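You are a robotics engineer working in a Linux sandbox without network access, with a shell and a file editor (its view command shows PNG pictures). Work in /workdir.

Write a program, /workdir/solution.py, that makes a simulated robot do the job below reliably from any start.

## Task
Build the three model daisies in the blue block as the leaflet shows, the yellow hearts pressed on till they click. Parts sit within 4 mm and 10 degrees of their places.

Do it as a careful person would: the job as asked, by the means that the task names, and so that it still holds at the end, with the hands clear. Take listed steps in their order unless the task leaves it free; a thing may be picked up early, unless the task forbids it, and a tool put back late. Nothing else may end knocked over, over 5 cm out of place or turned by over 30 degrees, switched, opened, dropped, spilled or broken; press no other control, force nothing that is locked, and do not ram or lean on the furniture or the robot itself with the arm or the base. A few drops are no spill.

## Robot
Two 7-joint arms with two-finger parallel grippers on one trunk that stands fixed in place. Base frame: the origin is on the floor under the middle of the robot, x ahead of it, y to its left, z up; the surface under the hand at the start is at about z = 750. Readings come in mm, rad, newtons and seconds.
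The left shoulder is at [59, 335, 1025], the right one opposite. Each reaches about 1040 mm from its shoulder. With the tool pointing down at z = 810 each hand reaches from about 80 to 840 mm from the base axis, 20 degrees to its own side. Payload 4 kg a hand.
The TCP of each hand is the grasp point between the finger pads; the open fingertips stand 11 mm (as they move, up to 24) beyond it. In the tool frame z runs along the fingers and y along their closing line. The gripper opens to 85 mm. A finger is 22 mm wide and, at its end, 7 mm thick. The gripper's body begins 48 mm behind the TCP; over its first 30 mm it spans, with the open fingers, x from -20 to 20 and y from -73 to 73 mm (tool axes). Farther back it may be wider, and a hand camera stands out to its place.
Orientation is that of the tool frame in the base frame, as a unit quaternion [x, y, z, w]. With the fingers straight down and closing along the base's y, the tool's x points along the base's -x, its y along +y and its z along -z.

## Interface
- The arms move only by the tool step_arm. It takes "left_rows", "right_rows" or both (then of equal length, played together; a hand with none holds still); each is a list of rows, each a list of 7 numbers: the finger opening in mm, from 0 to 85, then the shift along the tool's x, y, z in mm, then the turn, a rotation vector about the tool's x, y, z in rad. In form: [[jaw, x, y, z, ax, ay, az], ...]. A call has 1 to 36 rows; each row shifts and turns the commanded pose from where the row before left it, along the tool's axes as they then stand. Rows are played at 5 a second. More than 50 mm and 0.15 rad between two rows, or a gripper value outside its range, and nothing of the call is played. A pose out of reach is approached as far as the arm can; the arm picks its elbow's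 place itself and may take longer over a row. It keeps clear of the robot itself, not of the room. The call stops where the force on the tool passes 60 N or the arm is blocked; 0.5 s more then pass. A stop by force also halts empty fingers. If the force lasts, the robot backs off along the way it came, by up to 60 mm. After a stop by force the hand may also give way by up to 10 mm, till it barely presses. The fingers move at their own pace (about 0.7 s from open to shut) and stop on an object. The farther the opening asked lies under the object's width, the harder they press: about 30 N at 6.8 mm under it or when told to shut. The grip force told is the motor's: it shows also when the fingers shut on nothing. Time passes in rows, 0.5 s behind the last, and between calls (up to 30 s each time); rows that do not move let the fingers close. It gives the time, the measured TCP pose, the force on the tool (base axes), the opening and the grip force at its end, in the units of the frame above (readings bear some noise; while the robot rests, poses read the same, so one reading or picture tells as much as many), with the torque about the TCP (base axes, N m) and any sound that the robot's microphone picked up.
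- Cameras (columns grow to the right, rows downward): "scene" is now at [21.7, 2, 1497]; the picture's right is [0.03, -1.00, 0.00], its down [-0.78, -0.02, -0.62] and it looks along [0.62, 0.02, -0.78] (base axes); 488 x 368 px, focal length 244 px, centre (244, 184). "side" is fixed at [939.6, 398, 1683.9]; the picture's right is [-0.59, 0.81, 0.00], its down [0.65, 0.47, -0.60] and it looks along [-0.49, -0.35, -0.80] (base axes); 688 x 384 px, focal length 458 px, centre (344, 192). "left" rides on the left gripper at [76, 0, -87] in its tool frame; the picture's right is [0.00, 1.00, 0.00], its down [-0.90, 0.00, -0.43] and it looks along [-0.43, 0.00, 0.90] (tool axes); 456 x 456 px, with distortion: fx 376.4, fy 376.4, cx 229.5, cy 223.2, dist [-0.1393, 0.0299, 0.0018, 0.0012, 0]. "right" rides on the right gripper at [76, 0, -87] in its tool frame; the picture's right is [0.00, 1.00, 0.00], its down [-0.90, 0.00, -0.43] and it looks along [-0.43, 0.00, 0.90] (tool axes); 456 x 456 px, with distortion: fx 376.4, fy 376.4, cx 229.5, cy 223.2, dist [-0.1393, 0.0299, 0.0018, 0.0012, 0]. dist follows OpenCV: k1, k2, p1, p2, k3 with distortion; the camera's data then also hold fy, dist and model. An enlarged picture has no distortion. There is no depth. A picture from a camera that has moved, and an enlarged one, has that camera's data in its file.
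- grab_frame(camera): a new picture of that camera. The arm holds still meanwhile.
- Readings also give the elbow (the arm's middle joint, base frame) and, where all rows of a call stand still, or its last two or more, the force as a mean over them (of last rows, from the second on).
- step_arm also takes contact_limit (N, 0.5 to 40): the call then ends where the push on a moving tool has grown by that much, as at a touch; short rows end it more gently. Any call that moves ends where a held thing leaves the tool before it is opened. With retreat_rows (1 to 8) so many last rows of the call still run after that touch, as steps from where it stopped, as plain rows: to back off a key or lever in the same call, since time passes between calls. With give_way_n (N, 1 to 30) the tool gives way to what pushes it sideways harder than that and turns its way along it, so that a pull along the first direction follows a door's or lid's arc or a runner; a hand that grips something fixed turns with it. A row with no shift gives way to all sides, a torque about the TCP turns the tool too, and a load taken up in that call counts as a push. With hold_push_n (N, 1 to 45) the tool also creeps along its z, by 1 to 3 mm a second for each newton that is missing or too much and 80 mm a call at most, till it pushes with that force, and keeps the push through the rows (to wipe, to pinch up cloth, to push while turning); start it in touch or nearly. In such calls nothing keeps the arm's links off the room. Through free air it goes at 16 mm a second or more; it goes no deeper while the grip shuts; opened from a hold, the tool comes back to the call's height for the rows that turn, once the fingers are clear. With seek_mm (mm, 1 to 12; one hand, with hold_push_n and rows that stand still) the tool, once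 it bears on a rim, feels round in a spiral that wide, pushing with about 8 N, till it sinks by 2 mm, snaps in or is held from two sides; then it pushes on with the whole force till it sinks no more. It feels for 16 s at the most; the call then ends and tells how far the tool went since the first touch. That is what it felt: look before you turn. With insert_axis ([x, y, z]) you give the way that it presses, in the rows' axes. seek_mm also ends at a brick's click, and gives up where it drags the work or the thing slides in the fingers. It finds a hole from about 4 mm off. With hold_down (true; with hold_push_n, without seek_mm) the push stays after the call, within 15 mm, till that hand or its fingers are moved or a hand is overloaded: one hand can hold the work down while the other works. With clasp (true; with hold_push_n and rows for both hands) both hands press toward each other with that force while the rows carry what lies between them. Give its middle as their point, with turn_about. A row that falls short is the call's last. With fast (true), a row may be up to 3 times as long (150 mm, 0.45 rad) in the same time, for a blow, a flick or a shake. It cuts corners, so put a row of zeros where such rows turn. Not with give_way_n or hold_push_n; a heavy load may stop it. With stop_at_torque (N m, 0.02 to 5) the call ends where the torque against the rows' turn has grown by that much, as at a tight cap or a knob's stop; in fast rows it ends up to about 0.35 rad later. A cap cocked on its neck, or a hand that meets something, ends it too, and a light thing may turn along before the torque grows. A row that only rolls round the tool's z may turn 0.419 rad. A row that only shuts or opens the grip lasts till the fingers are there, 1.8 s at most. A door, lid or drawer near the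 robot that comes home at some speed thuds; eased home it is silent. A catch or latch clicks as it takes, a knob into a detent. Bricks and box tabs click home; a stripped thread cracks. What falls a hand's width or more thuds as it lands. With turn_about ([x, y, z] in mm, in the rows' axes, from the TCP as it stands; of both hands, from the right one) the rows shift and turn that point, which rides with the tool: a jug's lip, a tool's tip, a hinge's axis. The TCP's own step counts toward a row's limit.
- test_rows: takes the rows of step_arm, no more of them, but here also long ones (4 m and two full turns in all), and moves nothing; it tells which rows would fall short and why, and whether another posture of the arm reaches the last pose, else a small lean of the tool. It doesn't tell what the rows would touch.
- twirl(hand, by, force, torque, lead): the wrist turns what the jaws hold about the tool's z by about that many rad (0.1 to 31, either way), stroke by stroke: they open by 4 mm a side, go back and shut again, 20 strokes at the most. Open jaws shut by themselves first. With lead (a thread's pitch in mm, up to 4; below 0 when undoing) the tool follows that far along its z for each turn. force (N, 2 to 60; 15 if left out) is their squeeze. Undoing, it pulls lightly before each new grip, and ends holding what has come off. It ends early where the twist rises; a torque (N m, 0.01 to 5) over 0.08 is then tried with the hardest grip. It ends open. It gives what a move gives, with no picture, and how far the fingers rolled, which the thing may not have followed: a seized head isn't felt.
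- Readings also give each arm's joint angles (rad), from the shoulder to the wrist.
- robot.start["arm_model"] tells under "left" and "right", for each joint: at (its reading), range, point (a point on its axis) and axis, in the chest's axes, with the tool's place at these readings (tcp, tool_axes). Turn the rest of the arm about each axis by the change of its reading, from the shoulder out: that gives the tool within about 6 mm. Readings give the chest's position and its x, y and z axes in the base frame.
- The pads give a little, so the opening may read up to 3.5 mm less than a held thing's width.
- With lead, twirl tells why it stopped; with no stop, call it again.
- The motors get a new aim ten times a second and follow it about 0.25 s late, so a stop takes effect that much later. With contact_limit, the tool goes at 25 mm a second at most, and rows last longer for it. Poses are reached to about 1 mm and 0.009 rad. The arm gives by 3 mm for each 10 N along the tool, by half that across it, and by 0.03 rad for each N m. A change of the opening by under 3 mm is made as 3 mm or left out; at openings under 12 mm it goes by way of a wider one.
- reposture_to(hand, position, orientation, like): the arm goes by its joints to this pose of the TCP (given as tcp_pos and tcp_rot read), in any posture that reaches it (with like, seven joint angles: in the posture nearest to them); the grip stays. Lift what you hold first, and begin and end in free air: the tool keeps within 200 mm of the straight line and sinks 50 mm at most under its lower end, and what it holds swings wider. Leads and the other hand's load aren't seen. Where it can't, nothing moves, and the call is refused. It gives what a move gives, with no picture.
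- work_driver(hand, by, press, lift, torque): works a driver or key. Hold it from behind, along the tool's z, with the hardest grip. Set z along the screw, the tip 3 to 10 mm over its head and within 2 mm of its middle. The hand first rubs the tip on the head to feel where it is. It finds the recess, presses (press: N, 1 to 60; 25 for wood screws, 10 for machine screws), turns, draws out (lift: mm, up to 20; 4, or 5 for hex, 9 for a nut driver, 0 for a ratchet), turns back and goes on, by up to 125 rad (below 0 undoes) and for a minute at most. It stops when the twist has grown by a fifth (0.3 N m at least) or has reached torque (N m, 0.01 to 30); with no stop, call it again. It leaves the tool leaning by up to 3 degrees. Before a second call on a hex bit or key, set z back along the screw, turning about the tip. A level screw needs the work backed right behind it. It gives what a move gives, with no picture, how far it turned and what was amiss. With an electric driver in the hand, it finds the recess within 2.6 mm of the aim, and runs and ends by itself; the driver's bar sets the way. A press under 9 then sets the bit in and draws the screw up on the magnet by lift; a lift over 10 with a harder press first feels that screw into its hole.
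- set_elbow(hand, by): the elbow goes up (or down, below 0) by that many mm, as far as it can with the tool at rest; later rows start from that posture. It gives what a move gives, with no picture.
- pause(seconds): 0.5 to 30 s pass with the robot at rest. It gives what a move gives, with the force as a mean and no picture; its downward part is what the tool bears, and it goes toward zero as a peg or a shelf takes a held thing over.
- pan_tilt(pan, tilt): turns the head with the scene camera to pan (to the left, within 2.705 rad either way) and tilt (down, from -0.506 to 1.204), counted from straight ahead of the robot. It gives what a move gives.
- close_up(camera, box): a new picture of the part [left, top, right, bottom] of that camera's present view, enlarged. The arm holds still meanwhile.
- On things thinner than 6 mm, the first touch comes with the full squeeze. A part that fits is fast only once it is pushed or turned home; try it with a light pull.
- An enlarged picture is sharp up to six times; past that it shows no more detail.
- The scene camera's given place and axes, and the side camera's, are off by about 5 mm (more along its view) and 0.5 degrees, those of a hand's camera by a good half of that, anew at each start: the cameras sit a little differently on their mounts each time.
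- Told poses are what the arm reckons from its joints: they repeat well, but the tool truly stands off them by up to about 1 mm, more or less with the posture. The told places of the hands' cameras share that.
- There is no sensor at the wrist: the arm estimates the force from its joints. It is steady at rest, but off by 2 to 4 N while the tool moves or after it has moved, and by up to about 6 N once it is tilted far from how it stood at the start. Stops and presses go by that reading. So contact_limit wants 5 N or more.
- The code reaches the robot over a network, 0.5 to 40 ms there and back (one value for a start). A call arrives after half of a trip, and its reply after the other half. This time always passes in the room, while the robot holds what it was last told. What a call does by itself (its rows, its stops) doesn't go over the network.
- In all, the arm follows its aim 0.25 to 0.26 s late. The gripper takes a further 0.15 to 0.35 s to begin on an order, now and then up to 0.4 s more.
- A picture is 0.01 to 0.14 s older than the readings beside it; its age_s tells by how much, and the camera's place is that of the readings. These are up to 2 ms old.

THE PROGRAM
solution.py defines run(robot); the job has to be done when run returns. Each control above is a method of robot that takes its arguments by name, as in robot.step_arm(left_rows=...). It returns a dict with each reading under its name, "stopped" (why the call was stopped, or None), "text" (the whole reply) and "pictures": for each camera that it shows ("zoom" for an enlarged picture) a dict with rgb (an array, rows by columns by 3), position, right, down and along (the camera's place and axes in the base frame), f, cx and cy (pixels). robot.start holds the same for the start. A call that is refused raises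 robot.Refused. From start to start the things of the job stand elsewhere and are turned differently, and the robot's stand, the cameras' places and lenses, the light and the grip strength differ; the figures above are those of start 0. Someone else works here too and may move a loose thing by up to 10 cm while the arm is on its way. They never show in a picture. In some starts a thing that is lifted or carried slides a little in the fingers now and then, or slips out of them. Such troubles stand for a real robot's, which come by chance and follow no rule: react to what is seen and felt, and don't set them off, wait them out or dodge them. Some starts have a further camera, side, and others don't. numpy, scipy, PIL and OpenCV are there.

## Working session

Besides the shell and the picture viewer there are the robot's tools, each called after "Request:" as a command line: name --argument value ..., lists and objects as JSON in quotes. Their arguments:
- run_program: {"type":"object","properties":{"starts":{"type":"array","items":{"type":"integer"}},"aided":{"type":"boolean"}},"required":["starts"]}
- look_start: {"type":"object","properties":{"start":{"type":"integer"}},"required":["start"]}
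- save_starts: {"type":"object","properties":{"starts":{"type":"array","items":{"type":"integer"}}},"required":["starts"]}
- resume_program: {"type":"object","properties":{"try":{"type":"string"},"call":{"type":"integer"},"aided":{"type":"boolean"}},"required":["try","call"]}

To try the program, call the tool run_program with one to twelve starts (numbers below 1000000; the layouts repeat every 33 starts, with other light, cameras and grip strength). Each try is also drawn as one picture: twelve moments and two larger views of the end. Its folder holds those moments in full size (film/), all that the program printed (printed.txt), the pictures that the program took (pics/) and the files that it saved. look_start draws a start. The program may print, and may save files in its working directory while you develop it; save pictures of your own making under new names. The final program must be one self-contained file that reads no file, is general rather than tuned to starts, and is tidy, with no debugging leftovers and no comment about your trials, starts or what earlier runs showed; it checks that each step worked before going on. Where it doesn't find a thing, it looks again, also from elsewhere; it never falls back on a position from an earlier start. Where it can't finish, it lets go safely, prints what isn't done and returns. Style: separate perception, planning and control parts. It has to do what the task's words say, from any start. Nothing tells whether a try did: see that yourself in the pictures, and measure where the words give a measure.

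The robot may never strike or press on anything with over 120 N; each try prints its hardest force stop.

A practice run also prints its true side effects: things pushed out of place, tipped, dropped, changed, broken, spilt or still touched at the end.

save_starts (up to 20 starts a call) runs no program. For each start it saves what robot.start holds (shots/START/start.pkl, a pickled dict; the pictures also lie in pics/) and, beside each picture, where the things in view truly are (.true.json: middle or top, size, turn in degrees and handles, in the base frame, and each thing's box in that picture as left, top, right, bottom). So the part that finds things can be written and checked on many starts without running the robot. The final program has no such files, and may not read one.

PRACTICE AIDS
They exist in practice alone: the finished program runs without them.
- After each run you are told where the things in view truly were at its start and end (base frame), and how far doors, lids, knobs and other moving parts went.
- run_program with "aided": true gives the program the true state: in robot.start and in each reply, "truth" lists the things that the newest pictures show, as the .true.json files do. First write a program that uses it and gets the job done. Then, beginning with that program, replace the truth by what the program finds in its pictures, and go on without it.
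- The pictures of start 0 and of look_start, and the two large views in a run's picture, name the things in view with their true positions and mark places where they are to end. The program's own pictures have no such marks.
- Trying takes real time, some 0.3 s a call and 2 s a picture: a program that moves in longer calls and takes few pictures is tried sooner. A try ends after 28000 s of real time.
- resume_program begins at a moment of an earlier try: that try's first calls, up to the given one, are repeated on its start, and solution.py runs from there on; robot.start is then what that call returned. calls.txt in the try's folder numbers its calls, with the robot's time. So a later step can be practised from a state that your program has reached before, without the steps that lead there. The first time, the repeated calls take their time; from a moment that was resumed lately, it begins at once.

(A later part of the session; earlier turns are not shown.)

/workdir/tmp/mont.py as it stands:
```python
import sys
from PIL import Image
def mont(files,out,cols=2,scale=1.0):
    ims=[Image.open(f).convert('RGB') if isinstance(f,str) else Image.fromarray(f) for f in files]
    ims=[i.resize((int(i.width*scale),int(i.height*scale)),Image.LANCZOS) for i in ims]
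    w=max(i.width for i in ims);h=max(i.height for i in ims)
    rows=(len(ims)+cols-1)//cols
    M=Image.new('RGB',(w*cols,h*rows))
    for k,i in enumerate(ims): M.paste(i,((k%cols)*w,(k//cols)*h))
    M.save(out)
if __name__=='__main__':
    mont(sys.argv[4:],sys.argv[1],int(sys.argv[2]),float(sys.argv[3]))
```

```bash
cd /workdir && cat src/10_view.py src/20_locate.py
```

```text
# ======================================================================================================
# Perception: pictures, and fitting a shape to their edges
# ======================================================================================================

COLOURS = {     # from the logarithms of red, green and blue: a measure that is high on the thing, and a clear step in it
    "green": (lambda r, g, b: np.minimum(g - r, g - b), 0.2),
    "yellow": (lambda r, g, b: r - b, 0.35),
    "blue": (lambda r, g, b: b - r, 0.2),
    "white": (lambda r, g, b: b, 0.15),
    "dark": (lambda r, g, b: -g, 0.3),
}


class View:
    """An undistorted picture with its camera. Hidden marks the pixels that the hand itself takes up."""

    def __init__(self, picture, camera=None):
        self.rgb = np.asarray(picture["rgb"])
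        self.f = picture["f"]
        self.centre = np.array([picture["cx"], picture["cy"]]) - 0.5
        told = make_pose(np.column_stack([picture[k] for k in ("right", "down", "along")]), picture["position"])
        self.camera = told if camera is None else camera
        self.hidden = np.zeros(self.rgb.shape[:2], np.uint8)
        self._layers = {}

    def layer(self, colour):
        if colour not in self._layers:
            logs = np.log(cv2.GaussianBlur(self.rgb.astype(np.float32), (0, 0), 0.9) + 7)
            self._layers[colour] = COLOURS[colour][0](*logs.transpose(2, 0, 1))
        return self._layers[colour]

    def scale(self, points):
        """Pixels for each mm at these points."""
        return self.f / np.maximum((np.asarray(points) - self.camera[:3, 3]) @ self.camera[:3, 2], 5.0)

    def project(self, points):
        return self.centre + self.scale(points)[..., None] * ((np.asarray(points) - self.camera[:3, 3]) @ self.camera[:3, :2])

    def rays(self, pixels):
        offsets = (np.asarray(pixels, float) - self.centre) / self.f
        return offsets @ self.camera[:3, :2].T + self.camera[:3, 2]

    def on_plane(self, pixels, z):
        rays = self.rays(pixels)
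        return self.camera[:3, 3] + rays * (z - self.camera[2, 3]) / np.minimum(rays[..., 2:], -0.02)

    def cover(self, solids):
        """The mask of convex solids."""
        mask = np.zeros_like(self.hidden)
        for solid in solids:
            cv2.fillConvexPoly(mask, cv2.convexHull(np.int32(self.project(solid) * 8)), 1, shift=3)
        return mask


def sample(image, pixels, outside=None):
    """Values of an image at pixels in an array of shape (rows, columns, 2)."""
    border = cv2.BORDER_REPLICATE if outside is None else cv2.BORDER_CONSTANT
    return cv2.remap(image, np.float32(pixels), None, cv2.INTER_LINEAR, borderMode=border, borderValue=outside or 0)


def along_polygon(view, corners, spacing):
    """Points along a convex polygon in space, a spacing in pixels apart, and its outward normals in the picture."""
    pixels = view.project(corners)
    order = cv2.convexHull(np.float32(pixels), returnPoints=False)[:, 0]
    order = np.r_[order, order[0]]
    sides = np.diff(pixels[order], axis=0)
    lengths = np.linalg.norm(sides, axis=1) + 1e-9
    marks = np.r_[0, np.cumsum(lengths)]
    places = np.arange(spacing / 2, marks[-1], max(spacing, marks[-1] / 3000))
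    index = np.searchsorted(marks, places) - 1
    share = ((places - marks[index]) / lengths[index])[:, None]
    points = (1 - share) * corners[order[index]] + share * corners[order[index + 1]]
    return points, (sides[:, ::-1] * (1, -1) / lengths[:, None])[index]


def expected_edges(shape, pose, view, spacing=4.0):
    """The edges that a shape should show in a view: points, outward normals, the colour within, how ragged."""
    solids = [carry(pose, solid) for solid in shape.solids]
    points, normals = map(np.vstack, zip(*(along_polygon(view, solid, spacing) for solid in solids)))
    covered = view.cover(solids + [carry(pose, screen) for screen in shape.screens])
    edges = [(points, normals, shape.colour, shape.ragged, covered | view.hidden)]
    for corners, facing in shape.marks:
        if unit(view.camera[:3, 3] - carry(pose, corners.mean(0))) @ pose[:3, :3] @ facing > 0.3:
            edges.append((*along_polygon(view, carry(pose, corners), spacing / 2), "dark", 0.0, view.hidden))
    for points, normals, colour, slack, blocked in edges:
        if len(points):
            free = sample(blocked, [view.project(points) + 2.5 * normals], outside=1)[0] == 0
            if free.any():
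                yield points[free], normals[free], colour, slack


def find_edges(view, points, normals, colour, reach):
    """For each expected edge point: how many mm farther out the edge truly is, and how clear it is (0 to 1)."""
    scale = view.scale(points)[:, None]
    step = max(0.75, reach * np.median(scale) / 16)
    count, gap = int(np.ceil(reach * np.median(scale) / step)) + 1, max(1, round(2 / step))
    offsets = np.arange(-count - gap, count + gap + 1) * step
    pixels = view.project(points)[:, None] + offsets[:, None] * normals[:, None]
    profile, hidden = sample(view.layer(colour), pixels), sample(view.hidden, pixels, outside=1)
    fall = (profile[:, :-2 * gap] - profile[:, 2 * gap:]) * ((hidden[:, :-2 * gap] | hidden[:, 2 * gap:]) == 0)
    offsets = offsets[gap:-gap]
    peaks = fall[:, 1:-1] * (fall[:, 1:-1] >= np.maximum(fall[:, :-2], fall[:, 2:]))
    rows, best = np.arange(len(points)), 1 + np.argmax(peaks * (1 - 0.5 * (offsets[1:-1] / offsets[-1]) ** 2), axis=1)
    before, peak, after = (fall[rows, best + k] for k in (-1, 0, 1))
    nudge = np.clip((after - before) / np.maximum(2 * (2 * peak - before - after), 1e-6), -0.5, 0.5)
    clarity = np.clip(1.3 * peak / COLOURS[colour][1] - 0.3, 0, 1) * (peak >= np.maximum(before, after))
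    return (offsets[best] + nudge * step) / scale[:, 0], clarity


def freedom(turns=(), shifts=()):
    """The ways in which a pose may give: axes with degrees, and directions with mm, that it is likely to be off by."""
    return np.array([np.r_[unit(axis) * np.radians(size), 0, 0, 0] for axis, size in turns]
                    + [np.r_[0, 0, 0, unit(way) * size] for way, size in shifts]).T


def fit(sights, pose, pivot, ways, reaches):
    """Move a thing from a first pose till its edges lie on those seen, which are sought within each reach in turn.

    Sights are pairs of a shape and a view. Blur and gloss let each outline seem a little too wide or too narrow,
    so its swell is fitted along with the pose.
    """
    amounts, fitted = np.zeros(ways.shape[1]), pose
    for reach in np.repeat(reaches, 2):
        slopes, swells, misses, clarities, slacks = [], [], [], [], []
        for shape, view in sights:
            for points, normals, colour, slack in expected_edges(shape, fitted, view):
                miss, clarity = find_edges(view, points, normals, colour, reach + 1.5 * slack)
                aside = ((view.project(points) - view.centre) * normals).sum(1, keepdims=True) / view.f
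                push = normals @ view.camera[:3, :2].T - aside * view.camera[:3, 2]
                slopes.append(np.c_[np.cross(points - pivot - ways[3:] @ amounts, push), push] @ ways)
                swells.append(np.full((len(miss), 1), shape.swell))
                misses.append(miss)
                clarities.append(clarity)
                slacks.append(np.full(len(miss), slack))
        if not slopes:
            break
        slopes, misses, clarities, slacks = map(np.concatenate, (slopes, misses, clarities, slacks))
        slopes, so_far = np.c_[slopes, block_diag(*swells)], np.r_[amounts, np.zeros(len(swells))]
        change = np.zeros_like(so_far)
        for strictness in (1.0, 0.5, 0.3):
            left = (misses - slopes @ change) / (strictness * reach + slacks)
            weights = clarities / (1 + left ** 2) ** 2 / (0.7 + slacks) ** 2
            change = np.linalg.solve(slopes.T @ (weights[:, None] * slopes) + np.eye(len(so_far)),
                                     slopes.T @ (weights * misses) - so_far)
        amounts = amounts + change[:len(amounts)]
        fitted = moved(turned(pose, Rotation.from_rotvec(ways[:3] @ amounts).as_matrix(), pivot), ways[3:] @ amounts)
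    return fitted


def support(sights, pose):
    """How well the views bear out a pose: about the share of its outline that is seen, more if its marks show too.

    The ends of a long thing count as much as its sides, and a short stretch of outline for less than a long one.
    """
    outlines, marks = [], []
    for shape, view in sights:
        tolerance = max(0.7, shape.swell)
        for points, normals, colour, slack in expected_edges(shape, pose, view):
            miss, clarity = find_edges(view, points, normals, colour, 1.5 * (tolerance + slack))
            miss = miss - np.clip(np.median(miss), -shape.swell, shape.swell)
            agreement = clarity * np.exp(-(miss / (tolerance + 1.7 * slack)) ** 2)
            if colour == "dark":
                marks.append(agreement.mean())
            else:
                seen = np.linalg.det(normals.T @ (agreement[:, None] * normals) + 0.5 * np.eye(2))
                expected = np.linalg.det(normals.T @ normals + 1.5 * np.eye(2))
                outlines.append(np.sqrt(seen / expected) * min(1.0, len(miss) / (0.5 * len(miss) + 25)))
    if not outlines:
        return 0.0
    return np.prod(outlines) ** (1 / len(outlines)) + 0.25 * np.sum(np.array(marks) - 0.2) / len(sights)


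def best_fit(sights, poses, middle, ways, reaches, keep=3):
    """The best fit from several first poses, and its support. Middle is the point of the thing that it turns about."""
    for stage in (reaches[:-1], reaches[-1:]):
        poses = [fit(sights, pose, carry(pose, middle), ways, stage) for pose in poses]
        poses = sorted(poses, key=lambda pose: -support(sights, pose))[:keep]
    return poses[0], support(sights, poses[0])


# ======================================================================================================
# Perception: close looks
# ======================================================================================================

PAD_FACES = {0.0: (0.78, 5.83, -13.0, 21.45), 40.0: (22.06, 27.28, -14.47, 19.77)}    # by opening: y from, to, z from, to


def camera_mount(views):
    """How a hand's camera truly sits, and the support for it, from views of the pads in the tool's frame, by opening."""
    sights = []
    for opening, (inner, outer, back, tip) in PAD_FACES.items():
        faces, tips = ([grid([PAD_HALF], (side * inner, side * outer), z) for side in (1, -1)]
                       for z in ((back, tip - 3), (tip - 2.5, tip)))
        sights.append((Shape("pads", "white", faces, marks=[(end, (1, 0, 0)) for end in tips]), views[opening]))
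    eye, across = CAMERA_MOUNT[:3, 3], CAMERA_MOUNT[:3, :2]
    starts = [make_pose(None, across @ shift) for shift in grid(*[span(-7, 7, 3.5)] * 2)]
    pose = best_fit(sights[:1], starts, eye, freedom((), [(way, 4) for way in across.T]), (2.5, 1.2))[0]
    ways = freedom([(axis, 0.35) for axis in np.eye(3)], [(way, 4) for way in np.eye(3)])
    pose = fit(sights, fit(sights[:1], pose, eye, ways, (1.0,)), eye, ways, (1.0, 0.6, 0.4))
    return inverse(pose) @ CAMERA_MOUNT, support(sights, pose)


def shifts(*sizes):
    """Freedom to shift by so many mm along the base's x, y and z, as far as sizes are given."""
    return list(zip(np.eye(3), sizes))


def locate_block(guess, views, reaches):
    """The block's pose near a guess, or None."""
    ways = freedom([(UP, 3)], shifts(6, 6))
    pose, share = best_fit([(BLOCK, view) for view in views], [guess.pose], BLOCK.middle, ways, reaches)
    return pose if share > 0.2 else None


def reconcile(part, views):
    """Shift the cameras of two views till their lines of sight to a part meet; the arm errs anew in each posture."""
    across = unit(np.cross(*(part.middle - view.camera[:3, 3] for view in views)))
    seen = [fit([(part.shape, view)], part.pose, part.middle, freedom((), [(way, 3) for way in view.camera[:3, :2].T]),
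                (3, 1.6))[:3, 3] for view in views]
    skew = np.clip((seen[1] - seen[0]) @ across, -4.5, 4.5) * across
    for view, side in zip(views, (0.5, -0.5)):
        view.camera = moved(view.camera, side * skew)


def resting_rotations(part):
    """The ways in which a part may have come to rest."""
    shape, rotation = part.shape, part.pose[:3, :3]
    if shape in STEMS:
        return [rotation, turn(UP, 180) @ rotation]
    if shape is LEAF:
        return [turn(UP, azimuth(rotation[:, 0])) @ turn((1, 0, 0), roll) for roll in (0, 180, 90, -90)]
    tipped = [] if shape is RING else [turn(heading(yaw), tilt) for yaw in range(0, 360, 30) for tilt in (80, 115)]
    return [np.eye(3), turn((1, 0, 0), 180)] + tipped


def levelled(part, views):
    """The part laid exactly flat where it lies nearly so, and turned about its axis so that its y is level."""
    shape, rotation = part.shape, part.pose[:3, :3]
    rest = min((0, 90, 180), key=lambda tilt: abs(tilt - part.tilt))
    is_flat = abs(rest - part.tilt) < (7 if shape in (CALYX, HEART) else 5) and shape not in STEMS
    if shape.is_round:
        rotation = turn(UP, azimuth(rotation[:, 2])) @ turn((0, 1, 0), rest if is_flat else part.tilt)
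    elif is_flat and rest != 90:
        rotation = swing(rotation[:, 2], UP * np.sign(rotation[2, 2])) @ rotation
    pose = make_pose(rotation, part.middle - rotation @ shape.middle)
    if is_flat:
        ways = freedom([(UP, 3)] if rest == 90 or not shape.is_round else [], shifts(8, 8, 8))
        pose = fit([(shape, view) for view in views], pose, part.middle, ways, (1.2, 0.8))
    return Part(shape, pose)


def locate_part(guess, views):
    """The part near a guess, from views from above and from the side, or None."""
    shape, rotations = guess.shape, resting_rotations(guess)
    sights = [(shape, view) for view in views]
    ways = freedom([(axis, 15) for axis in np.eye(3)], shifts(8, 8, 8))

    def poses(middles, rotations):
        return [make_pose(rotation, middle - rotation @ shape.middle) for middle in middles for rotation in rotations]

    starts = poses([guess.middle, guess.middle - 11 * UP], rotations[:2])
    part = Part(shape, best_fit(sights, starts, shape.middle, ways, (8, 4, 2))[0])
    reconcile(part, views)
    pose, share = best_fit(sights, [part.pose] + poses([part.middle], rotations), shape.middle, ways, (3, 1.6, 0.9), 5)
    part = levelled(Part(shape, pose), views)
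    if share < 0.4 or not TABLE_Z - 6 < part.lowest < BOARD_Z + 45:
        return None
    floors = np.array([TABLE_Z, BOARD_Z] + [BOARD_Z + REST_HEIGHT - 6] * (shape in STEMS)) - part.lowest
    if np.abs(floors).min() < 3.5:
        part.pose = moved(part.pose, floors[np.abs(floors).argmin()] * UP)
        slide_into_place(part, views[:1], (1.5, 0.9), twist=0.5)
    return part


def relocate(part, view):
    """A lying part's pose as the hand over it sees it, or None if it isn't there."""
    ways = freedom([] if part.shape.is_round else [(UP, 3)], shifts(2, 2))
    pose, share = best_fit([(part.shape, view)], [part.pose], part.shape.middle, ways, (3, 1.6, 0.9))
    return pose if share > 0.35 else None


def board_edge(board, part, views):
    """Obstacles for the board near a part that lies beside it or over its edge."""
    if part.lowest > BOARD_Z - 4:
        return np.zeros((0, 4))
    board = Part(BOARD, board.pose)
    slide_into_place(board, views, (10, 5, 2.5, 1.2), twist=0.3)
    half = BOARD.bounds[1] - 2
    points = grid(span(-half[0], half[0], 4), span(-half[1], half[1], 4), half[2:])
    points = carry(board.pose, points)
    return balls(points[np.linalg.norm(points - part.middle, axis=1) < 60 + part.shape.height / 2], 2)


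def locate_load(shape, tool, load_pose, view):
    """A held part's pose in the tool's frame, and the support for it. It can slide, swivel and roll between the pads."""
    sights, (across, closing, along) = [(HELD_RING if shape is RING else shape, view)], tool[:3, :3].T
    pose = tool @ load_pose
    grip = carry(inverse(load_pose), PAD_MIDDLE) * UP
    turns = [(across, 0.5), (along, 0.5)] + ([] if shape.is_round else [(pose[:3, 2], 5)])
    starts = spun(pose, (0,) if shape.is_round else (0, -6, 6))
    sight = unit(carry(pose, grip) - view.camera[:3, 3])
    ways = freedom(turns + [(closing, 0.6)], [(np.cross(closing, sight), 1.5), (closing, 0.6), (sight, 0.2)])
    steady = best_fit(sights, starts, grip, ways, (2.5, 1.4, 0.8))
    if steady[1] > 0.7 or shape.is_soft:
        return inverse(tool) @ steady[0], steady[1]
    starts = [moved(turned(pose, turn(closing, swivel), carry(pose, grip)), slide * way) for swivel in (0, -8, 8, -18, 18, -32, 32)
              for way in (pose[:3, 2], np.cross(closing, pose[:3, 2])) for slide in (0, -5, 5)]
    ways = freedom(turns + [(closing, 5)], [(across, 3), (closing, 0.6), (along, 3)])
    slipped = best_fit(sights, starts, grip, ways, (3, 1.6, 0.8))
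    pose, share = slipped if slipped[1] > steady[1] + 0.15 else steady
    return inverse(tool) @ pose, share


def crown(daisy):
    """What shows in green of an unfinished daisy from above, in its stem's frame."""
    stem, last = daisy.stem, daisy.parts[-1].shape
    if last is RING:
        return Shape("tip", "green", [lathe((2, RING.height - RING.seat), (2, -2), (1.1, 0)) + stem.height * UP])
    solids = [stem.solids[-1], CALYX.solids[0] + (stem.height - CALYX.seat) * UP] if last is CALYX else stem.solids
    leaves = [carry(inverse(daisy.parts[0].pose) @ leaf.pose, solid) for leaf in daisy.parts[1:2] for solid in LEAF.solids]
    return Shape("tip", "green", solids, screens=swollen(leaves, 1.5))


def locate_stem(daisy, foot, view):
    """The pose of a stem that leans any way in its hole, or None."""
    starts = [change @ daisy.parts[0].pose for change in daisy.leanings(foot, 3.5)]
    ways = freedom([(axis, 1.5) for axis in np.eye(3)[:2]], shifts(1.2, 1.2))
    pose, share = best_fit([(crown(daisy), view)], starts, np.zeros(3), ways, (2.2, 1.2, 0.7))
    return pose if share > 0.4 else None


def locate_fitted(part, daisy, foot, views):
    """The pose of a part that was put on a daisy, or None."""
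    shape, sights = part.shape, [(part.shape, view) for view in views]
    turns = [(axis, 1.5) for axis in np.eye(3)[:2]] + ([] if shape.is_round else [(UP, 8)])
    ways = freedom(turns, shifts(4, 4, 4))
    starts = [moved(change @ part.pose, rise * UP) for change in daisy.leanings(foot, 7) for rise in (0, 7)]
    pose, share = best_fit(sights, starts, shape.middle, ways, (4, 2, 1))
    if share < 0.6 and not shape.is_round:
        starts = [pose, *spun(daisy.leaning(foot, foot + UP) @ part.pose, range(0, 180, 12))]
        pose, _ = best_fit(sights, starts, shape.middle, ways, (7, 4, 2, 1))
    reconcile(Part(shape, pose), views)
    pose, share = best_fit(sights, [pose], shape.middle, ways, (2, 1))
    way = carry(pose, shape.middle) - foot
    return pose if share > 0.6 and np.linalg.norm(way[:2]) < 4 + LEAN * way[2] else None
```

```bash
cd /workdir && cat src/50_lookout.py; grep -n "def plan_truing" -A32 src/35_grasp.py
```

```text
class Lookout:
    """Takes the cameras where they are needed and keeps the scene up to date."""

    def __init__(self, crew):
        self.crew, self.scene = crew, crew.scene
        self.head_error = np.zeros(3)
        self.misses = []                        # places where a part wasn't found or couldn't be taken

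    def calibrate(self, hand):
        results = []
        while len(results) < 3 and not any(share > 0.42 for _, share in results):
            if results:
                hand.glide(moved(hand.aim, (70, 0, 0)), 30)
            views = {}
            for opening in PAD_FACES:
                hand.set_jaw(opening)
                views[opening] = hand.view(carry(hand.pose, (PAD_HALF, 0, 5)), 24 + 0.3 * opening)
                views[opening].camera, views[opening].hidden[:] = CAMERA_MOUNT, 0
            results.append(camera_mount(views))
        hand.mount = max(results, key=lambda result: result[1])[0]

    def _sweep(self):
        """Pictures of the work area from the hands, high over it."""
        views = []
        for y, x in grid((340, 1, -340), (340, 640)):
            target = np.array([x, y, BOARD_Z])
            hand = self.crew.nearest(target)
            with contextlib.suppress(Setback):
                self.crew.go_look(hand, target, (0, 15, 30), 480)
                views.append(hand.view())
        if not views:
            raise Setback("the hands get no view of the table")
        return views

    def _furnish(self, views):
        overhead = Overhead(views, WORK_AREA)
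        board, wood = spot_board(overhead, views, self.scene.block)
        leaflet = board and spot_leaflet(overhead, views, board, wood)
        if leaflet is None:
            raise Setback("the board with the leaflet isn't to be seen")
        self.scene.board, self.scene.leaflet = board, leaflet

    def _inspect_block(self):
        block, views = self.scene.block, []
        hand = self.crew.nearest(block.middle)
        for slants in ((8, 20, 30), (42, 52)):
            self.crew.go_look(hand, block.middle, slants, 320, range(-60, 61, 20))
            views.append(hand.view(block.middle, 150))
        pose = locate_block(block, views, (14, 7, 3, 1.5))
        if pose is None:
            raise Setback("the block isn't where it was seen")
        self.scene.move_block(pose)

    def survey(self, by_hands=False, anew=False):
        """Find the loose parts, and the block if it has moved; anew, the board and the leaflet too.

        A hand's close look at the block shows how far the head camera is off.
        """
        scene = self.scene
        views = self._sweep() if by_hands else self.crew.head_views(self.head_error)
        seen = spot_block(Overhead(views, WORK_AREA), views)
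        if anew and seen is None:
            raise Setback("the block isn't to be seen")
        if anew or seen and np.linalg.norm(seen.middle - scene.block.middle) > 7:
            scene.move_block(seen.pose)
            if anew:
                self._furnish(views)
            self._inspect_block()
        if anew and not by_hands:
            error = scene.block.middle - seen.middle
            self.head_error = self.head_error + error
            for view in views:
                view.camera = moved(view.camera, error)
            self._furnish(views)
        masked = [carry(thing.pose, solid) for thing in scene.standing[1:] for solid in thing.shape.solids]
        scene.loose = spot_parts(views, swollen(masked, 8.0), scene.block)

    def _misses_near(self, point):
        return sum(np.linalg.norm(miss - point) < 25 for miss in self.misses)

    def _inspect(self, guess):
        """Look at a part from above and from the side; from another side where it was missed before."""
        shape, misses = guess.shape, self._misses_near(guess.middle)
        distance, half = (240, 0.6 * shape.height) if shape in STEMS else (180, shape.radius + 20)
        yaws = np.arange(0, 360, 20)
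        if shape in STEMS or shape is LEAF:
            yaws = azimuth(guess.pose[:3, 2 if shape in STEMS else 0]) + grid((90, 270), (-35, -15, 0, 15, 35)).sum(1)
        if misses:
            yaws = np.random.default_rng(misses).permutation(yaws)[:len(yaws) // 2]
        nearest = self.crew.nearest(guess.middle)
        for hand in (nearest, self.crew.other(nearest)):
            with contextlib.suppress(Setback):
                views = []
                for slants in ((0, 12), (45, 35, 55)):
                    self.crew.go_look(hand, guess.middle, slants, distance, yaws if views or shape in STEMS else None)
                    views.append(hand.view(guess.middle, half))
                part = locate_part(guess, views)
                if part:
                    self.scene.fixtures["board"] = board_edge(self.scene.board, part, views)
                return part
        return None

    def find(self, shape):
        """A loose part of a shape, placed exactly."""
        scene = self.scene
        for attempt in range(9):
            guesses = [part for part in scene.loose if part.shape is shape]
            guess = min(guesses, key=lambda part: self._misses_near(part.middle), default=None)
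            part = guess and self._inspect(guess)
            if part:
                scene.loose[scene.loose.index(guess)] = part
                if shape in STEMS and part.lowest > BOARD_Z + 6:
                    scene.fixtures.setdefault(shape.name, rest_balls(part))
                return part
            if guess:
                self.misses.append(guess.middle)
            self.survey(by_hands=attempt % 3 == 2)
        raise Lost(f"no {shape.name} is to be found")

    def check_part(self, hand, part, spot):
        """A last look at the spot where a part is to be gripped."""
        pose = relocate(part, hand.view(spot, 50 if part.shape in STEMS else part.shape.radius + 14))
        if pose is None:
            raise Setback(f"the {part.shape.name} isn't where it was")
        part.pose = pose

    def check_load(self, hand):
        """See how a part sits in the fingers. Returns whether that could be made out; a lost part is a setback."""
        shape, pose = hand.load, hand.pose @ hand.load_pose
        grip = np.clip(carry(inverse(hand.load_pose), PAD_MIDDLE)[2], 0, shape.height)
        if shape in STEMS:
            view = hand.view(carry(pose, 0.5 * grip * UP), 0.6 * grip, of_load=True)
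        else:
            view = hand.view(carry(pose, shape.middle), shape.radius + 10, of_load=True)
        load_pose, share = locate_load(shape, hand.pose, hand.load_pose, view)
        if share > 0.35 and (hand.is_holding or shape.is_soft):
            hand.load_pose = load_pose
            return True
        if not hand.is_holding:
            hand.let_go()
            raise Setback(f"the {shape.name} isn't in the {hand.side} hand")
        return False

    def check_place(self, hand, daisy):
        """The pose of the block or the stem that the held part goes to, as that hand's camera sees it."""
        scene, foot = self.scene, self.scene.foot(daisy)
        if daisy.parts:
            pose = locate_stem(daisy, foot, hand.view(foot + (daisy.stem.height - 10) * UP, 26))
            if pose is None:
                raise Setback(f"the tip of the {daisy.stem.name} isn't where it was")
            daisy.move(pose @ inverse(daisy.parts[0].pose))
            return pose
        view = hand.view()
        if view.project(foot + HOLE_DEPTH * UP).min() < 10:
            return scene.block.pose
        pose = locate_block(scene.block, [view], (5, 2.5, 1.2))
        if pose is None:
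            raise Setback("the block isn't where it was")
        if np.linalg.norm((pose - scene.block.pose)[:3, 3]) > 5:
            scene.move_block(pose)
        return pose

    def check_fitted(self, daisy, part):
        """The pose of a part that was put on a daisy, or None, after looks from up to four places."""
        shape, foot = part.shape, self.scene.foot(daisy)
        hand = self.crew.working or self.crew.nearest(foot)
        target, half = (carry(part.pose, (shape.height - 45) * UP), 55) if shape in STEMS else (part.middle, shape.radius + 16)
        yaws = azimuth(self.scene.block.pose[:3, 0]) + grid((90, 270), range(-55, 56, 22)).sum(1)
        views = []
        for look in range(4):
            with contextlib.suppress(Setback):
                yaw = self.crew.go_look(hand, target, (50, 40, 60), 190, yaws)
                apart = [other for other in yaws if 55 < angle_between(heading(other), heading(yaw)) < 135]
                yaws = apart if look % 2 == 0 and apart else yaws
                views.append(hand.view(target, half))
                pose = locate_fitted(part, daisy, foot, views[-2:]) if len(views) > 1 else None
                if pose is not None:
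                    daisy.move(daisy.leaning(foot, carry(pose, max(shape.middle[2], shape.height - 45) * UP)))
                    return pose
            if look == 1:
                hand, yaws = self.crew.other(hand), np.arange(0, 360, 20)
        return None

    def is_loose(self, shape):
        """Whether a part that was thought to be on a daisy lies about."""
        for by_hands in (False, True):
            self.survey(by_hands)
            if self.scene.surplus(shape) > 0:
                self.scene.loose = [part for part in self.scene.loose if part.shape is not shape or self._inspect(part)]
            if self.scene.surplus(shape) > 0:
                return True
        return False

    def check_next(self, daisy):
        """After a mishap, see whether the part that was meant for a daisy went on all the same."""
        daisy.parts.append(Part(daisy.missing[0], self.scene.place(daisy, daisy.missing[0])))
        if self.check_fitted(daisy, daisy.parts[-1]) is None:
            daisy.parts.pop()


162:def plan_truing(hands, daisy, scene):
163-    """The hand for setting a daisy right by its heart, the pose of its grip, and the move that it has to make."""
164-    heart, foot = daisy.parts[-1], scene.foot(daisy)
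165-    change = turned(daisy.leaning(foot, foot + UP), turn(UP, -scene.leaf_turn(daisy.parts[1].pose)), foot)
166-    destination = Destination(np.array([change @ heart.pose]), 25.0, daisy.parts[:-1])
167-    transfer = plan_transfer(hands, heart, destination, scene)
168-    if transfer is None:
169-        raise Setback("no hand gets at the heart")
170-    return transfer, change
171-
172-
173-def plan_press(hands, daisy, scene):
174-    """The hand for pressing a daisy's heart, and its pose with the fingertips on the heart's top."""
175-    heart = daisy.parts[-1]
176-    destination = Destination(spun(daisy.seat(HEART), range(0, 360, 15)), 25.0, daisy.parts[:-1])
177-    destination.poses[:, :2, 3] = heart.pose[:2, 3]
178-    options = []
179-    for hand, tilt in itertools.product(hands, (0, 12, -12, 24, -24, 36)):
180-        rotation = hand_rotation(0, tilt)
181-        tool = make_pose(rotation, HEART.height * UP - rotation @ (-9 * np.sign(tilt), 0, PAD_TIP))
182-        best = best_placement(hand, HEART, inverse(tool), destination, scene, heart)
183-        if best:
184-            options.append((best[0] + abs(tilt) / 10, hand, best[1]))
185-    if not options:
186-        raise Setback("no hand gets at the heart")
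187-    return min(options, key=lambda option: option[0])[1:]
188-
189-
190-def between_pads(part, band, rotation, floor):
191-    """The tool pose of this rotation that holds a stretch of the part's axis best, and the length in touch."""
192-    shape, middle = part.shape, np.mean(band)
193-    axis, centre = rotation.T @ part.pose[:3, 2], carry(part.pose, middle * UP)
194-    line = PAD_SPOTS[:, None] + (span(*band, 1) - middle)[:, None] * axis
```

```bash
cd /workdir && cat src/40_control.py src/45_crew.py; cat tmp/trace.py; cat tmp/dev4.py; cat tmp/tr.sh
```

```text
# ======================================================================================================
# Control
# ======================================================================================================

SAFE_Z = 1090.0          # a hand this high is over everything on the table


class Link:
    """The line to the robot; it keeps the newest readings and counts the clicks heard."""

    def __init__(self, robot):
        self.robot = robot
        self.readings = dict(robot.start)
        self.clicks = 0

    def call(self, name, **arguments):
        try:
            reply = getattr(self.robot, name)(**arguments)
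        except self.robot.Refused as refusal:
            raise Setback(f"{name} was refused: {refusal}") from refusal
        self.readings.update(reply)
        self.clicks += sum(line.startswith("heard") and ("snap" in line or "click" in line) for line in reply["text"].splitlines())
        return reply

    def close_up(self, camera, box):
        return self.call("close_up", camera=camera, box=[int(round(b)) for b in box])["pictures"]["zoom"]


class Hand:
    """One arm with its gripper and camera. Aim is the pose that the arm was last sent to."""

    def __init__(self, link, side):
        self.link, self.side = link, side
        self.kinematics = Kinematics(link.readings, side)
        self.lens = link.readings["pictures"][side]
        self.mount = CAMERA_MOUNT
        self.aim = self.pose
        self.jaw = 85.0
        self.load = self.load_pose = None

    def _reading(self, name):
        return np.array(self.link.readings[f"{self.side}_{name}"], float)

    @property
    def pose(self):
        return make_pose(Rotation.from_quat(self._reading("tcp_rot")).as_matrix(), self._reading("tcp_pos"))

    @property
    def joints(self):
        return self._reading("joint angles")

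    @property
    def width(self):
        return float(self._reading("width"))

    @property
    def force(self):
        return self._reading("force")

    @property
    def body(self):
        return Body.of_hand(self.width, self.load, self.load_pose)

    @property
    def is_holding(self):
        if self.load is None:
            return False
        if self.load.is_soft:
            return self._reading("gripper_force") > 0.4
        return self.jaw + 1.5 < self.width < self.load.width + 2.5

    @property
    def lag(self):
        return separation(self.aim, self.pose)

    def _step(self, poses, options):
        rows = []
        for pose in poses:
            step = inverse(self.aim) @ pose
            rows.append([self.jaw, *step[:3, 3].tolist(), *Rotation.from_matrix(step[:3, :3]).as_rotvec().tolist()])
            self.aim = pose
        return self.link.call("step_arm", **{f"{self.side}_rows": rows}, **options)["stopped"]

    def play(self, poses, **options):
        """Step through tool poses. Returns whether a contact limit ended it; any other stop is a setback.

        The gripper may take a lightly held part for lost when it isn't, so such a stop doesn't end the move.
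        """
        restarts = 3 if self.load and self.load.is_soft else 0
        while poses:
            start, batch = self.aim, poses[:36]
            stopped, played = self._step(batch, options), len(batch)
            if stopped and "as much as was asked" in stopped:
                way = unit(self.aim[:3, 3] - start[:3, 3])
                self.aim = moved(self.aim, way * (way @ (self.pose[:3, 3] - self.aim[:3, 3])))
                return True
            if stopped:
                self.aim, restarts = self.pose, restarts - 1
                if restarts < 0 or "left the tool" not in stopped:
                    raise Setback(f"the {self.side} hand {stopped}")
                played = np.argmin([separation(self.aim, pose) for pose in batch])
            poses = poses[played:]
        return False

    def line_to(self, goal):
        start = to_station(self.aim)
        return np.array([start, near_twist(to_station(goal), start[5])])

    def _run(self, corners, shift):
        stations = np.vstack([corners[:1], along_route(corners, shift)])
        ending = stations[-2] + np.array([[0.6], [0.9], [1.0], [1.0]]) * (stations[-1] - stations[-2])
        self.play(list(to_poses(np.vstack([stations[1:-1], ending]))))

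    def follow(self, corners, shift=ROW_SHIFT):
        """Run along a route, slow down, come to rest, and make up for what is then amiss."""
        self._run(corners, shift)
        if self.lag > 2.2:
            self.rest()
        if 2.2 < self.lag < 25:
            goal, self.aim = self.aim, self.pose
            self._run(self.line_to(goal), 10)
        if self.lag > 5:
            self.aim = self.pose
            raise Setback(f"the {self.side} hand fell short of its pose")

    def glide(self, goal, shift=15.0):
        """A short straight move."""
        self.follow(self.line_to(goal), shift)

    def creep(self, goal, way, distances):
        """Close in on a goal in stages, making up at each for how the arm hangs off its line. Returns whether it touched."""
        for distance in distances:
            if self.feel(moved(goal, distance * way), 12, 4.0):
                return True
            error = self.pose[:3, 3] - self.aim[:3, 3]
            self.aim = moved(self.aim, 0.7 * (error - way * (way @ error)))
        return False

    def feel(self, goal, limit, shift=2.5):
        """A slow straight move that ends at a touch. Returns whether it touched."""
        return self.play(list(to_poses(along_route(self.line_to(goal), shift))), contact_limit=limit)

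    def push(self, goal):
        """Set the aim beyond what the tool bears on, so that the arm presses like a spring."""
        self.play([*to_poses(along_route(self.line_to(goal), 2.0)), goal, goal])

    def back_off(self, grip, distance):
        """Rise from the pose of a grip, if the hand has come as far as that."""
        if np.linalg.norm((self.aim - grip)[:3, 3]) < 30:
            self.glide(moved(self.aim, distance * way_up(grip)))

    def rest(self):
        self.play([self.aim] * 3)

    def raise_elbow(self):
        self.link.call("set_elbow", hand=self.side, by=200)
        self.aim = self.pose

    def reposture(self, pose, joints):
        self.link.call("reposture_to", hand=self.side, position=pose[:3, 3].tolist(),
                       orientation=Rotation.from_matrix(pose[:3, :3]).as_quat().tolist(), like=joints.tolist())
        self.aim = self.pose

    def set_jaw(self, opening):
        if abs(opening - self.jaw) > 0.5:
            self.jaw = float(opening)
            self.rest()

    def take(self, shape, load_pose):
        self.load, self.load_pose = shape, load_pose
        self.set_jaw(max(0.0, shape.width - (2 if shape.is_soft else 7)))
        if not self.is_holding:
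            self.let_go()
            raise Setback(f"the fingers missed the {shape.name}")

    def let_go(self):
        opening, self.load = self.load.width + OPENING, None
        self.set_jaw(opening)

    def view(self, target=None, half=None, of_load=False):
        """A picture of the space within half mm of a target, or of all that the camera sees."""
        camera = self.pose @ self.mount
        size = self.lens["rgb"].shape[0]
        box = (0, 0, size, size)
        if target is not None:
            local = carry(inverse(camera), target)
            offset = local[:2] / max(local[2], 1.0)
            middle = self.lens["f"] * offset * (1 + self.lens["dist"][0] * min(offset @ offset, 0.8))
            reach = np.clip(self.lens["f"] * half / max(local[2], 1.0), size / 12, size / 2)
            middle = np.clip(middle + (self.lens["cx"], self.lens["cy"]), reach, size - reach)
            box = (*(middle - reach), *(middle + reach))
        view = View(self.link.close_up(self.side, box), camera)
        solids = [grid(*zip(*corners)) for corners in finger_boxes(self.width) + HAND_BOXES[:1]]
        if self.load and not of_load:
            solids += [carry(self.load_pose, solid) for solid in self.load.solids]
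        view.hidden = view.cover([carry(self.pose, solid) for solid in solids])
        return view


class Crew:
    """Both arms in the scene. One works while the other waits at its own side."""

    def __init__(self, link, scene):
        self.link, self.scene = link, scene
        self.hands = [Hand(link, "left"), Hand(link, "right")]
        self.working = None

    def nearest(self, point):
        return self.hands[0 if point[1] > 0 else 1]

    def other(self, hand):
        return self.hands[hand is self.hands[0]]

    def obstacles(self, hand):
        other = self.other(hand)
        return np.vstack([self.scene.obstacles(), arm_balls(other.kinematics, other.joints)])

    def _route(self, hand, goal):
        return find_route(hand.kinematics, hand.joints, hand.aim, goal, hand.body, self.obstacles(hand))

    def park(self, hand):
        """Take a hand out of the way and out of the head camera's view, into its usual posture."""
        home = hand.kinematics.forward(PARK_JOINTS[None])[0][0]
        route = self._route(hand, home) if self.scene.block else None
        if route is None:
            hand.glide(moved(hand.aim, max(0.0, SAFE_Z - hand.aim[2, 3]) * UP), 30)
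            route = self._route(hand, home)
        if route is not None:
            hand.follow(route)
        if route is None or np.abs(hand.joints - PARK_JOINTS).max() > 0.5:
            hand.reposture(home, PARK_JOINTS)
        self.working = None

    def make_way(self, hand=None):
        if self.working not in (None, hand):
            self.park(self.working)

    def travel(self, hand, goal):
        self.make_way(hand)
        if hand.body.gap(goal, self.obstacles(hand)) < 0:
            raise Setback(f"the {hand.side} hand has no room at {goal[:3, 3].round()}")
        route = self._route(hand, goal)
        for change_posture in (hand.raise_elbow, lambda: self.park(hand)):
            if route is None and self.working:
                change_posture()
                route = self._route(hand, goal)
        if route is None:
            raise Setback(f"the {hand.side} hand finds no way to {goal[:3, 3].round()}")
        self.working = hand
        hand.follow(route)

    def go_look(self, hand, target, slants, distance, yaws=None):
        """Bring a hand's camera to a view of the target, at the first slant that gives one. Returns its yaw."""
        self.make_way(hand)
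        obstacles = self.obstacles(hand)
        choices = (choice for far, slant in itertools.product((1.0, 1.3), slants)
                   for choice in viewpoints(hand, target, slant, far * distance, obstacles, yaws))
        choices = list(itertools.islice(choices, 3))
        if not choices:
            raise Setback(f"the {hand.side} hand has no view of {target.round()}")
        pose, yaw = next((c for c in choices if self._route(hand, c[0]) is not None), choices[0])
        self.travel(hand, pose)
        return yaw

    def head_views(self, error):
        """Enlarged pictures of the whole work area from the head, whose camera is off its told place by error."""
        self.make_way()
        self.link.call("pan_tilt", pan=0.0, tilt=1.05)
        picture = self.link.call("grab_frame", camera="scene")["pictures"]["scene"]
        whole = View(picture)
        height, width = whole.rgb.shape[:2]
        pixels = whole.project(grid(*WORK_AREA.T, [BOARD_Z]))
        low, high = np.maximum(pixels.min(0), 0), np.minimum(pixels.max(0), (width, height))
        size = max((high - low) / (width, height)) / 2.9 * np.array([width, height])
        corners = grid(*(np.linspace(a, b - s, int(np.ceil((b - a) / s))) for a, b, s in zip(low, high, size)))
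        camera = moved(whole.camera, error)
        return [View(self.link.close_up("scene", (*corner, *(corner + size))), camera) for corner in corners]



# ---------------- dev tracing (not part of the final program)
import pickle, traceback, time, functools, sys
exec(open('/workdir/tmp/truth.py').read())
np.set_printoptions(precision=1,suppress=True,linewidth=200)
REC=[]; LOG=[]; OUT=open('trace.txt','w'); CTX=[]; STATE={}
def note(*a):
    print('%6.1f'%STATE.get('clock',0),'  '*len(CTX)+' '.join(str(x) for x in a),file=OUT,flush=True)
_print=print
def print(*a,**k):
    if 'file' not in k and not str(a[0]).startswith('Trying'): note('PRINT',*a)
    _print(*a,**k)
_call=Link.call
def call(self,name,**a):
    r=_call(self,name,**a); STATE['clock']=r.get('clock',STATE.get('clock',0)); STATE['n']=STATE.get('n',0)+1
    if r.get('truth'): STATE['truth']=r['truth']['things'] if isinstance(r['truth'],dict) else r['truth']
    extra=[l for l in r['text'].split('\n') if l.startswith('heard') or 'leant' in l]
    if r.get('stopped') and 'as much as' not in r['stopped']: extra.append(r['stopped'])
    if extra: note('TEXT',extra)
    return r
Link.call=call
_play=Hand.play
def play(self,poses,**o):
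    try: r=_play(self,poses,**o); return r
    finally: LOG.append(dict(n=STATE['n'],clock=STATE['clock'],side=self.side,ctx=tuple(CTX),aim=self.aim,pose=self.pose,joints=self.joints,force=self._reading('force'),o=o,rows=len(poses)))
Hand.play=play
_feel=Hand.feel
def feel(self,goal,limit,shift=2.5):
    r=_feel(self,goal,limit,shift)
    if CTX and CTX[-1] in ('slide_home','press') and shift<3 or r: note('feel','TOUCH' if r else 'free','off',self.pose[:3,3]-goal[:3,3],'F',self._reading('force'))
    return r
Hand.feel=feel
def keep(v,hand=None,**k):
    REC.append(dict(tag=CTX[-1] if CTX else '',ctx=tuple(CTX),clock=STATE['clock'],side=hand and hand.side,rgb=cv2.imencode('.png',v.rgb)[1],f=v.f,centre=v.centre,camera=v.camera,hidden=cv2.imencode('.png',v.hidden)[1],tool=hand and hand.pose,width=hand and hand.width,truth=STATE.get('truth'),**k)); v.rec=len(REC)-1; return v
_view=Hand.view
Hand.view=lambda self,*a,**k: keep(_view(self,*a,**k),self)
_hv=Crew.head_views
Crew.head_views=lambda self,e: [keep(v,head=True) for v in _hv(self,e)]
def brief(x):
    if isinstance(x,Part): return f'{x.shape.name}@{x.middle}'
    if isinstance(x,(Shape,)): return x.name
    if isinstance(x,Daisy): return x.stem.name.split()[0]
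    if isinstance(x,Hand): return x.side
    if isinstance(x,Transfer): u=x.load_pose[:3,2]; return f'{x.hand.side} cost {x.cost:.1f} tilt {np.degrees(np.arctan2(u[0],-u[2])):.0f}'
    if isinstance(x,(bool,float,np.floating,np.bool_)): return f'{x:.2f}' if isinstance(x,float) else str(x)
    return ''
def wrap(cls,*names):
    for name in names:
        def w(self,*a,_f=getattr(cls,name),_n=name,**k):
            if not _n.startswith(('check','line','slide','find','confirm','fit')) and (_n!='grip' or 'true_up' in CTX): note(_n,*map(brief,a),f'#{STATE.get("n",0)}' if _n in('deliver','true_up') else '')
            CTX.append(_n)
            try:
                r=_f(self,*a,**k)
                if _n in('slide_home','true_up'): note('->',brief(r))
                return r
            finally: CTX.pop()
        setattr(cls,name,w)
wrap(Builder,'deliver','pick','set_down','line_up','slide_home','fit','press','confirm','recover','true_up','grip')
wrap(Lookout,'calibrate','survey','_inspect','check_part','check_load','check_place','check_fitted','find','is_loose')
wrap(Hand,'raise_elbow')
_bf=best_fit
def best_fit(*a,**k):
    r=_bf(*a,**k); STATE.setdefault('shares',[]).append(r[1]); return r
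def verr(shape,pose):
    if not STATE.get('truth') or pose is None: return ''
    c=carry(pose,shape.height/2*UP); T=[t for t in STATE['truth'] if (truth_part(t) or Part(None,None)).shape is shape]
    if not T: return ''
    t=min(T,key=lambda t:np.linalg.norm(t['centre']-c)); return f"| err {c-t['centre']} ttilt {t['tilt']}"
FITS=[]
def logged(name,describe):
    f=globals()[name]
    def w(*a):
        STATE['shares']=[]; r=f(*a); shape,before,after,views=describe(r,*a)
        FITS.append(dict(name=name,clock=STATE['clock'],shape=shape.name,solids=shape.solids if shape.name=='tip' else None,screens=shape.screens,before=before,after=after,views=[v.rec for v in views],shares=STATE['shares']))
        ref=shape.middle if name!='locate_stem' else shape.points[:,2].max()*UP
        note(name,'s',' '.join('%.2f'%s for s in STATE['shares']),'NONE' if after is None else f'd {carry(after,ref)-carry(before,ref)} turn {np.degrees(Rotation.from_matrix(after[:3,:3]@before[:3,:3].T).magnitude()):.1f} tilt {angle_between(after[:3,2],UP):.1f}',verr(shape,after),f'[{len(FITS)-1}]')
        return r
    globals()[name]=w
logged('locate_part',lambda r,g,vs:(g.shape,g.pose,r and r.pose,vs))
logged('locate_block',lambda r,g,vs,re:(BLOCK,g.pose,r,vs))
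logged('relocate',lambda r,p,v:(p.shape,p.pose,r,[v]))
logged('locate_load',lambda r,sh,tool,lp,v:(sh,tool@lp,tool@r[0],[v]))
logged('locate_stem',lambda r,d,h,v:(crown(d),d.parts[0].pose,r,[v]))
logged('locate_fitted',lambda r,p,d,f,vs:(p.shape,p.pose,r,vs))
_sp=spot_parts
def spot_parts(*a):
    r=_sp(*a); note('spotted',' '.join(f'{p.shape.name[:3]}({p.middle[0]:.0f},{p.middle[1]:.0f})' for p in r)); return r
_cm=camera_mount
def camera_mount(v):
    r=_cm(v); note('mount',r[0][:3,3]-CAMERA_MOUNT[:3,3],'%.2f'%r[1]); return r
_push=Hand.push
def push(self,g):
    _push(self,g); STATE['push']=(self.pose-g)[:3,3]; note('push',(self.pose-g)[:3,3],'F',self.force)
Hand.push=push
_take=Hand.take
def take(self,*a):
    _take(self,*a); note('width',self.width,self._reading('gripper_force'))
Hand.take=take
def _sinit(self,m): Exception.__init__(self,m); note('SETBACK',m)
Setback.__init__=_sinit
_park=Crew.park
def park(self,h):
    if h.load: note('PARK WITH LOAD')
    _park(self,h)
Crew.park=park
_run=run
def run(robot):
    try: _run(robot)
    except Exception: traceback.print_exc(); note(traceback.format_exc())
    pickle.dump(LOG,open('log.pkl','wb')); pickle.dump(REC,open('rec.pkl','wb')); pickle.dump(FITS,open('fits.pkl','wb'))

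def run(robot):
  try:
    S=pickle.load(open('/workdir/shots/4/start.pkl','rb')); robot.start={**S,**robot.start,'pictures':S['pictures']}
    b=Builder(robot); b.prepare(); sc=b.scene; sc.loose=[]
    for d in sc.daisies:
        while d.missing: d.parts.append(Part(d.missing[0],sc.place(d,d.missing[0])))
    for d in sorted(sc.daisies,key=lambda d:d.stem.height): print(d.stem.name,b.true_up(d))
    b.finish()
  except Exception: traceback.print_exc()
  pickle.dump(LOG,open('log.pkl','wb')); pickle.dump(REC,open('rec.pkl','wb')); pickle.dump(FITS,open('fits.pkl','wb'))
#!/bin/bash
# tr.sh RUN [from] [to]: compact trace
sed 's/  */ /g; s/\[ /[/g; s/ \]/]/g; s/locate_//; s/ttilt /t/' /workdir/runs/$1/trace.txt | grep -v "spotted\|mount\|calibrate\|_inspect\|-> True" | awk -v a=${2:-0} -v b=${3:-99999} '$1>=a && $1<=b' | cut -c1-130
```

```bash
cd /workdir && cat tmp/off.py; ls runs | tail -20; ls runs/025* runs/023_start4 | head -50
```

```text
# offline helpers
import sys,pickle,json,time,glob; sys.path.insert(0,'/workdir'); sys.path.insert(0,'/workdir/tmp')
exec(''.join(open(f).read() for f in sorted(glob.glob('/workdir/src/[0-9]*.py'))))
from mont import mont
exec(open('/workdir/tmp/truth.py').read())
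np.set_printoptions(precision=2,suppress=True,linewidth=200)
SH={s.name:s for s in STEMS+FITTINGS+(BLOCK,)}
def load(run): return pickle.load(open(f'/workdir/runs/{run}/rec.pkl','rb'))
def mkview(r,mount=None):
    cam=r['camera'] if mount is None else r['tool']@mount
    v=View(dict(rgb=r['rgb'],f=r['f'],cx=r['centre'][0]+.5,cy=r['centre'][1]+.5,right=cam[:3,0],down=cam[:3,1],along=cam[:3,2],position=cam[:3,3]))
    if 'hidden' in r: v.hidden=r['hidden']
    return v
def draw(v,shape,pose,gain=1.0,img=None,k=2,col=(255,0,255)):
    im=cv2.resize(np.uint8(np.clip(v.rgb*gain,0,255)),None,fx=k,fy=k,interpolation=cv2.INTER_CUBIC) if img is None else img
    if img is None and v.hidden.any():
        for c in cv2.findContours(v.hidden,cv2.RETR_LIST,cv2.CHAIN_APPROX_NONE)[0]: cv2.polylines(im,[c*k],True,(255,128,0),1)
    for P,N,c,_ in expected_edges(shape,pose,v):
        for p in v.project(P): cv2.circle(im,tuple(np.int32(((p+.5)*k-.5)*8)),8,col if c!='dark' else (0,255,255),-1,shift=3)
    return im
def true_near(r,shape,near):
    c=[p for p in map(truth_part,r['truth'] or []) if p and p.shape is shape]
    return min(c,key=lambda p:np.linalg.norm(p.middle-near)) if c else None
def mounts(run):
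    import os
    f=f'/workdir/runs/{run}/mounts.pkl'
    if not os.path.exists(f):
        R=load(run); out={}
        for side in ('left','right'):
            rs=[r for r in R if r['tag']=='fingers' and r['side']==side]
            out[side]=camera_mount({o:mkview(dict(r,tool=np.eye(4)),CAMERA_MOUNT) for o,r in zip((0.0,40.0),rs)})
        pickle.dump(out,open(f,'wb'))
    return pickle.load(open(f,'rb'))
def handview(r,M):
    v=mkview(r,M[r['side']])
    v.hidden=v.cover([carry(r['tool'],grid(*zip(*b))) for b in finger_boxes(r['width'])+HAND_BOXES[:1]])
    return v
class Run:
    def __init__(s,name):
        s.dir=f'/workdir/runs/{name}'; s.rec=load(name); s.fits=pickle.load(open(s.dir+'/fits.pkl','rb')); s.log=pickle.load(open(s.dir+'/log.pkl','rb'))
    def view(s,i):
        r=dict(s.rec[i]); r['rgb']=cv2.imdecode(r['rgb'],-1); r['hidden']=cv2.imdecode(r['hidden'],-1); return mkview(r)
    def shape(s,i):
        f=s.fits[i]
        return f.get('obj') or SH.get(f['shape']) or Shape('tip','green',f['solids'],screens=f.get('screens',()))
    def views(s,i): return [s.view(j) for j in s.fits[i]['views']]
    def pics(s,i,gain=1.3,k=1,both=True):
        f=s.fits[i]; out=[]
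        for v in s.views(i):
            im=draw(v,s.shape(i),f['before'],gain,k=k,col=(0,128,255))
            if f['after'] is not None: im=draw(v,s.shape(i),f['after'],img=im if both else None,gain=gain,k=k)
            cv2.putText(im,f"{i} {f['name']} {f['shares'][-1]:.2f}",(4,14),0,.5,(255,255,0),1); out.append(im)
        return out
def sheet(ims,name,cols=3,size=None):
    if size: ims=[cv2.resize(i,(size,size),interpolation=cv2.INTER_AREA) for i in ims]
    h,w=max(i.shape[0] for i in ims),max(i.shape[1] for i in ims); rows=-(-len(ims)//cols)
    o=np.zeros((rows*h,cols*w,3),np.uint8)
    for n,i in enumerate(ims): o[n//cols*h:n//cols*h+i.shape[0],n%cols*w:n%cols*w+i.shape[1]]=i
    cv2.imwrite(f'/workdir/tmp/{name}.png',o[...,::-1])
class FakeLink:
    def __init__(s,start=0): s.readings=dict(pickle.load(open(f'/workdir/shots/{start}/start.pkl','rb')))
def run_scene(R,clock):
    """Scene from a run's head views and located parts, as at a clock."""
    sc=Scene(); views=[R.view(i) for i,r in enumerate(R.rec) if r.get('head') and r['clock']<40]
    ov=Overhead(views,WORK_AREA); seen=spot_block(ov,views)
    blk=[f for f in R.fits if f['name']=='locate_block'][0]['after']; sc.move_block(blk)
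    for v in views: v.camera=moved(v.camera,sc.block.middle-seen.middle)
    ov=Overhead(views,WORK_AREA); sc.board,wood=spot_board(ov,views,sc.block); sc.leaflet=spot_leaflet(ov,views,sc.board,wood)
    T=max((r for r in R.rec if r.get('head') and r['clock']<=clock+15),key=lambda r:(round(r['clock']/20),len(r['truth'])))['truth']
    for t in sorted(T,key=lambda t:'stem' not in t['name']):
        p=truth_part(t)
        if p is None or p.shape is BLOCK: continue
        if p.middle[2]<800:
            sc.loose.append(p)
            if p.shape in STEMS: sc.fixtures[p.shape.name]=rest_balls(p)
    return sc
def build_to(sc,n,stems=True):
    """Give each daisy its first n parts (list or int)."""
    for d,k in zip(sc.daisies,[n]*3 if isinstance(n,int) else n):
        d.parts=[Part(d.stem,sc.hole(d))][:k]
        for s in FITTINGS[:max(0,k-1)]: d.parts.append(Part(s,d.seat(s)))
        if k: sc.loose=[p for p in sc.loose if p.shape is not d.stem]
def parked(start=0):
    L=FakeLink(start); hands=[Hand(L,s) for s in ('left','right')]
    for h in hands:
        p=h.kinematics.forward(PARK_JOINTS[None])[0][0]; h.aim=p
        L.readings.update({f'{h.side}_joint angles':PARK_JOINTS,f'{h.side}_tcp_pos':p[:3,3],f'{h.side}_tcp_rot':Rotation.from_matrix(p[:3,:3]).as_quat()})
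    return hands
014_start6
014_start9
015_start16
016_start16
017_start16
018_start0
019_start0
020_start16
021_start0
022_start0
022_start14
022_start9
023_start14
023_start16
023_start3
023_start4
023_start6
023_start9
024_start4
025_start4
runs/023_start4:
calls.txt
film
film.png
fits.pkl
log.pkl
pics
printed.txt
rec.pkl
solution.py
trace.txt

runs/025_start4:
calls.txt
film
film.png
fits.pkl
log.pkl
pics
printed.txt
rec.pkl
solution.py
trace.txt
```

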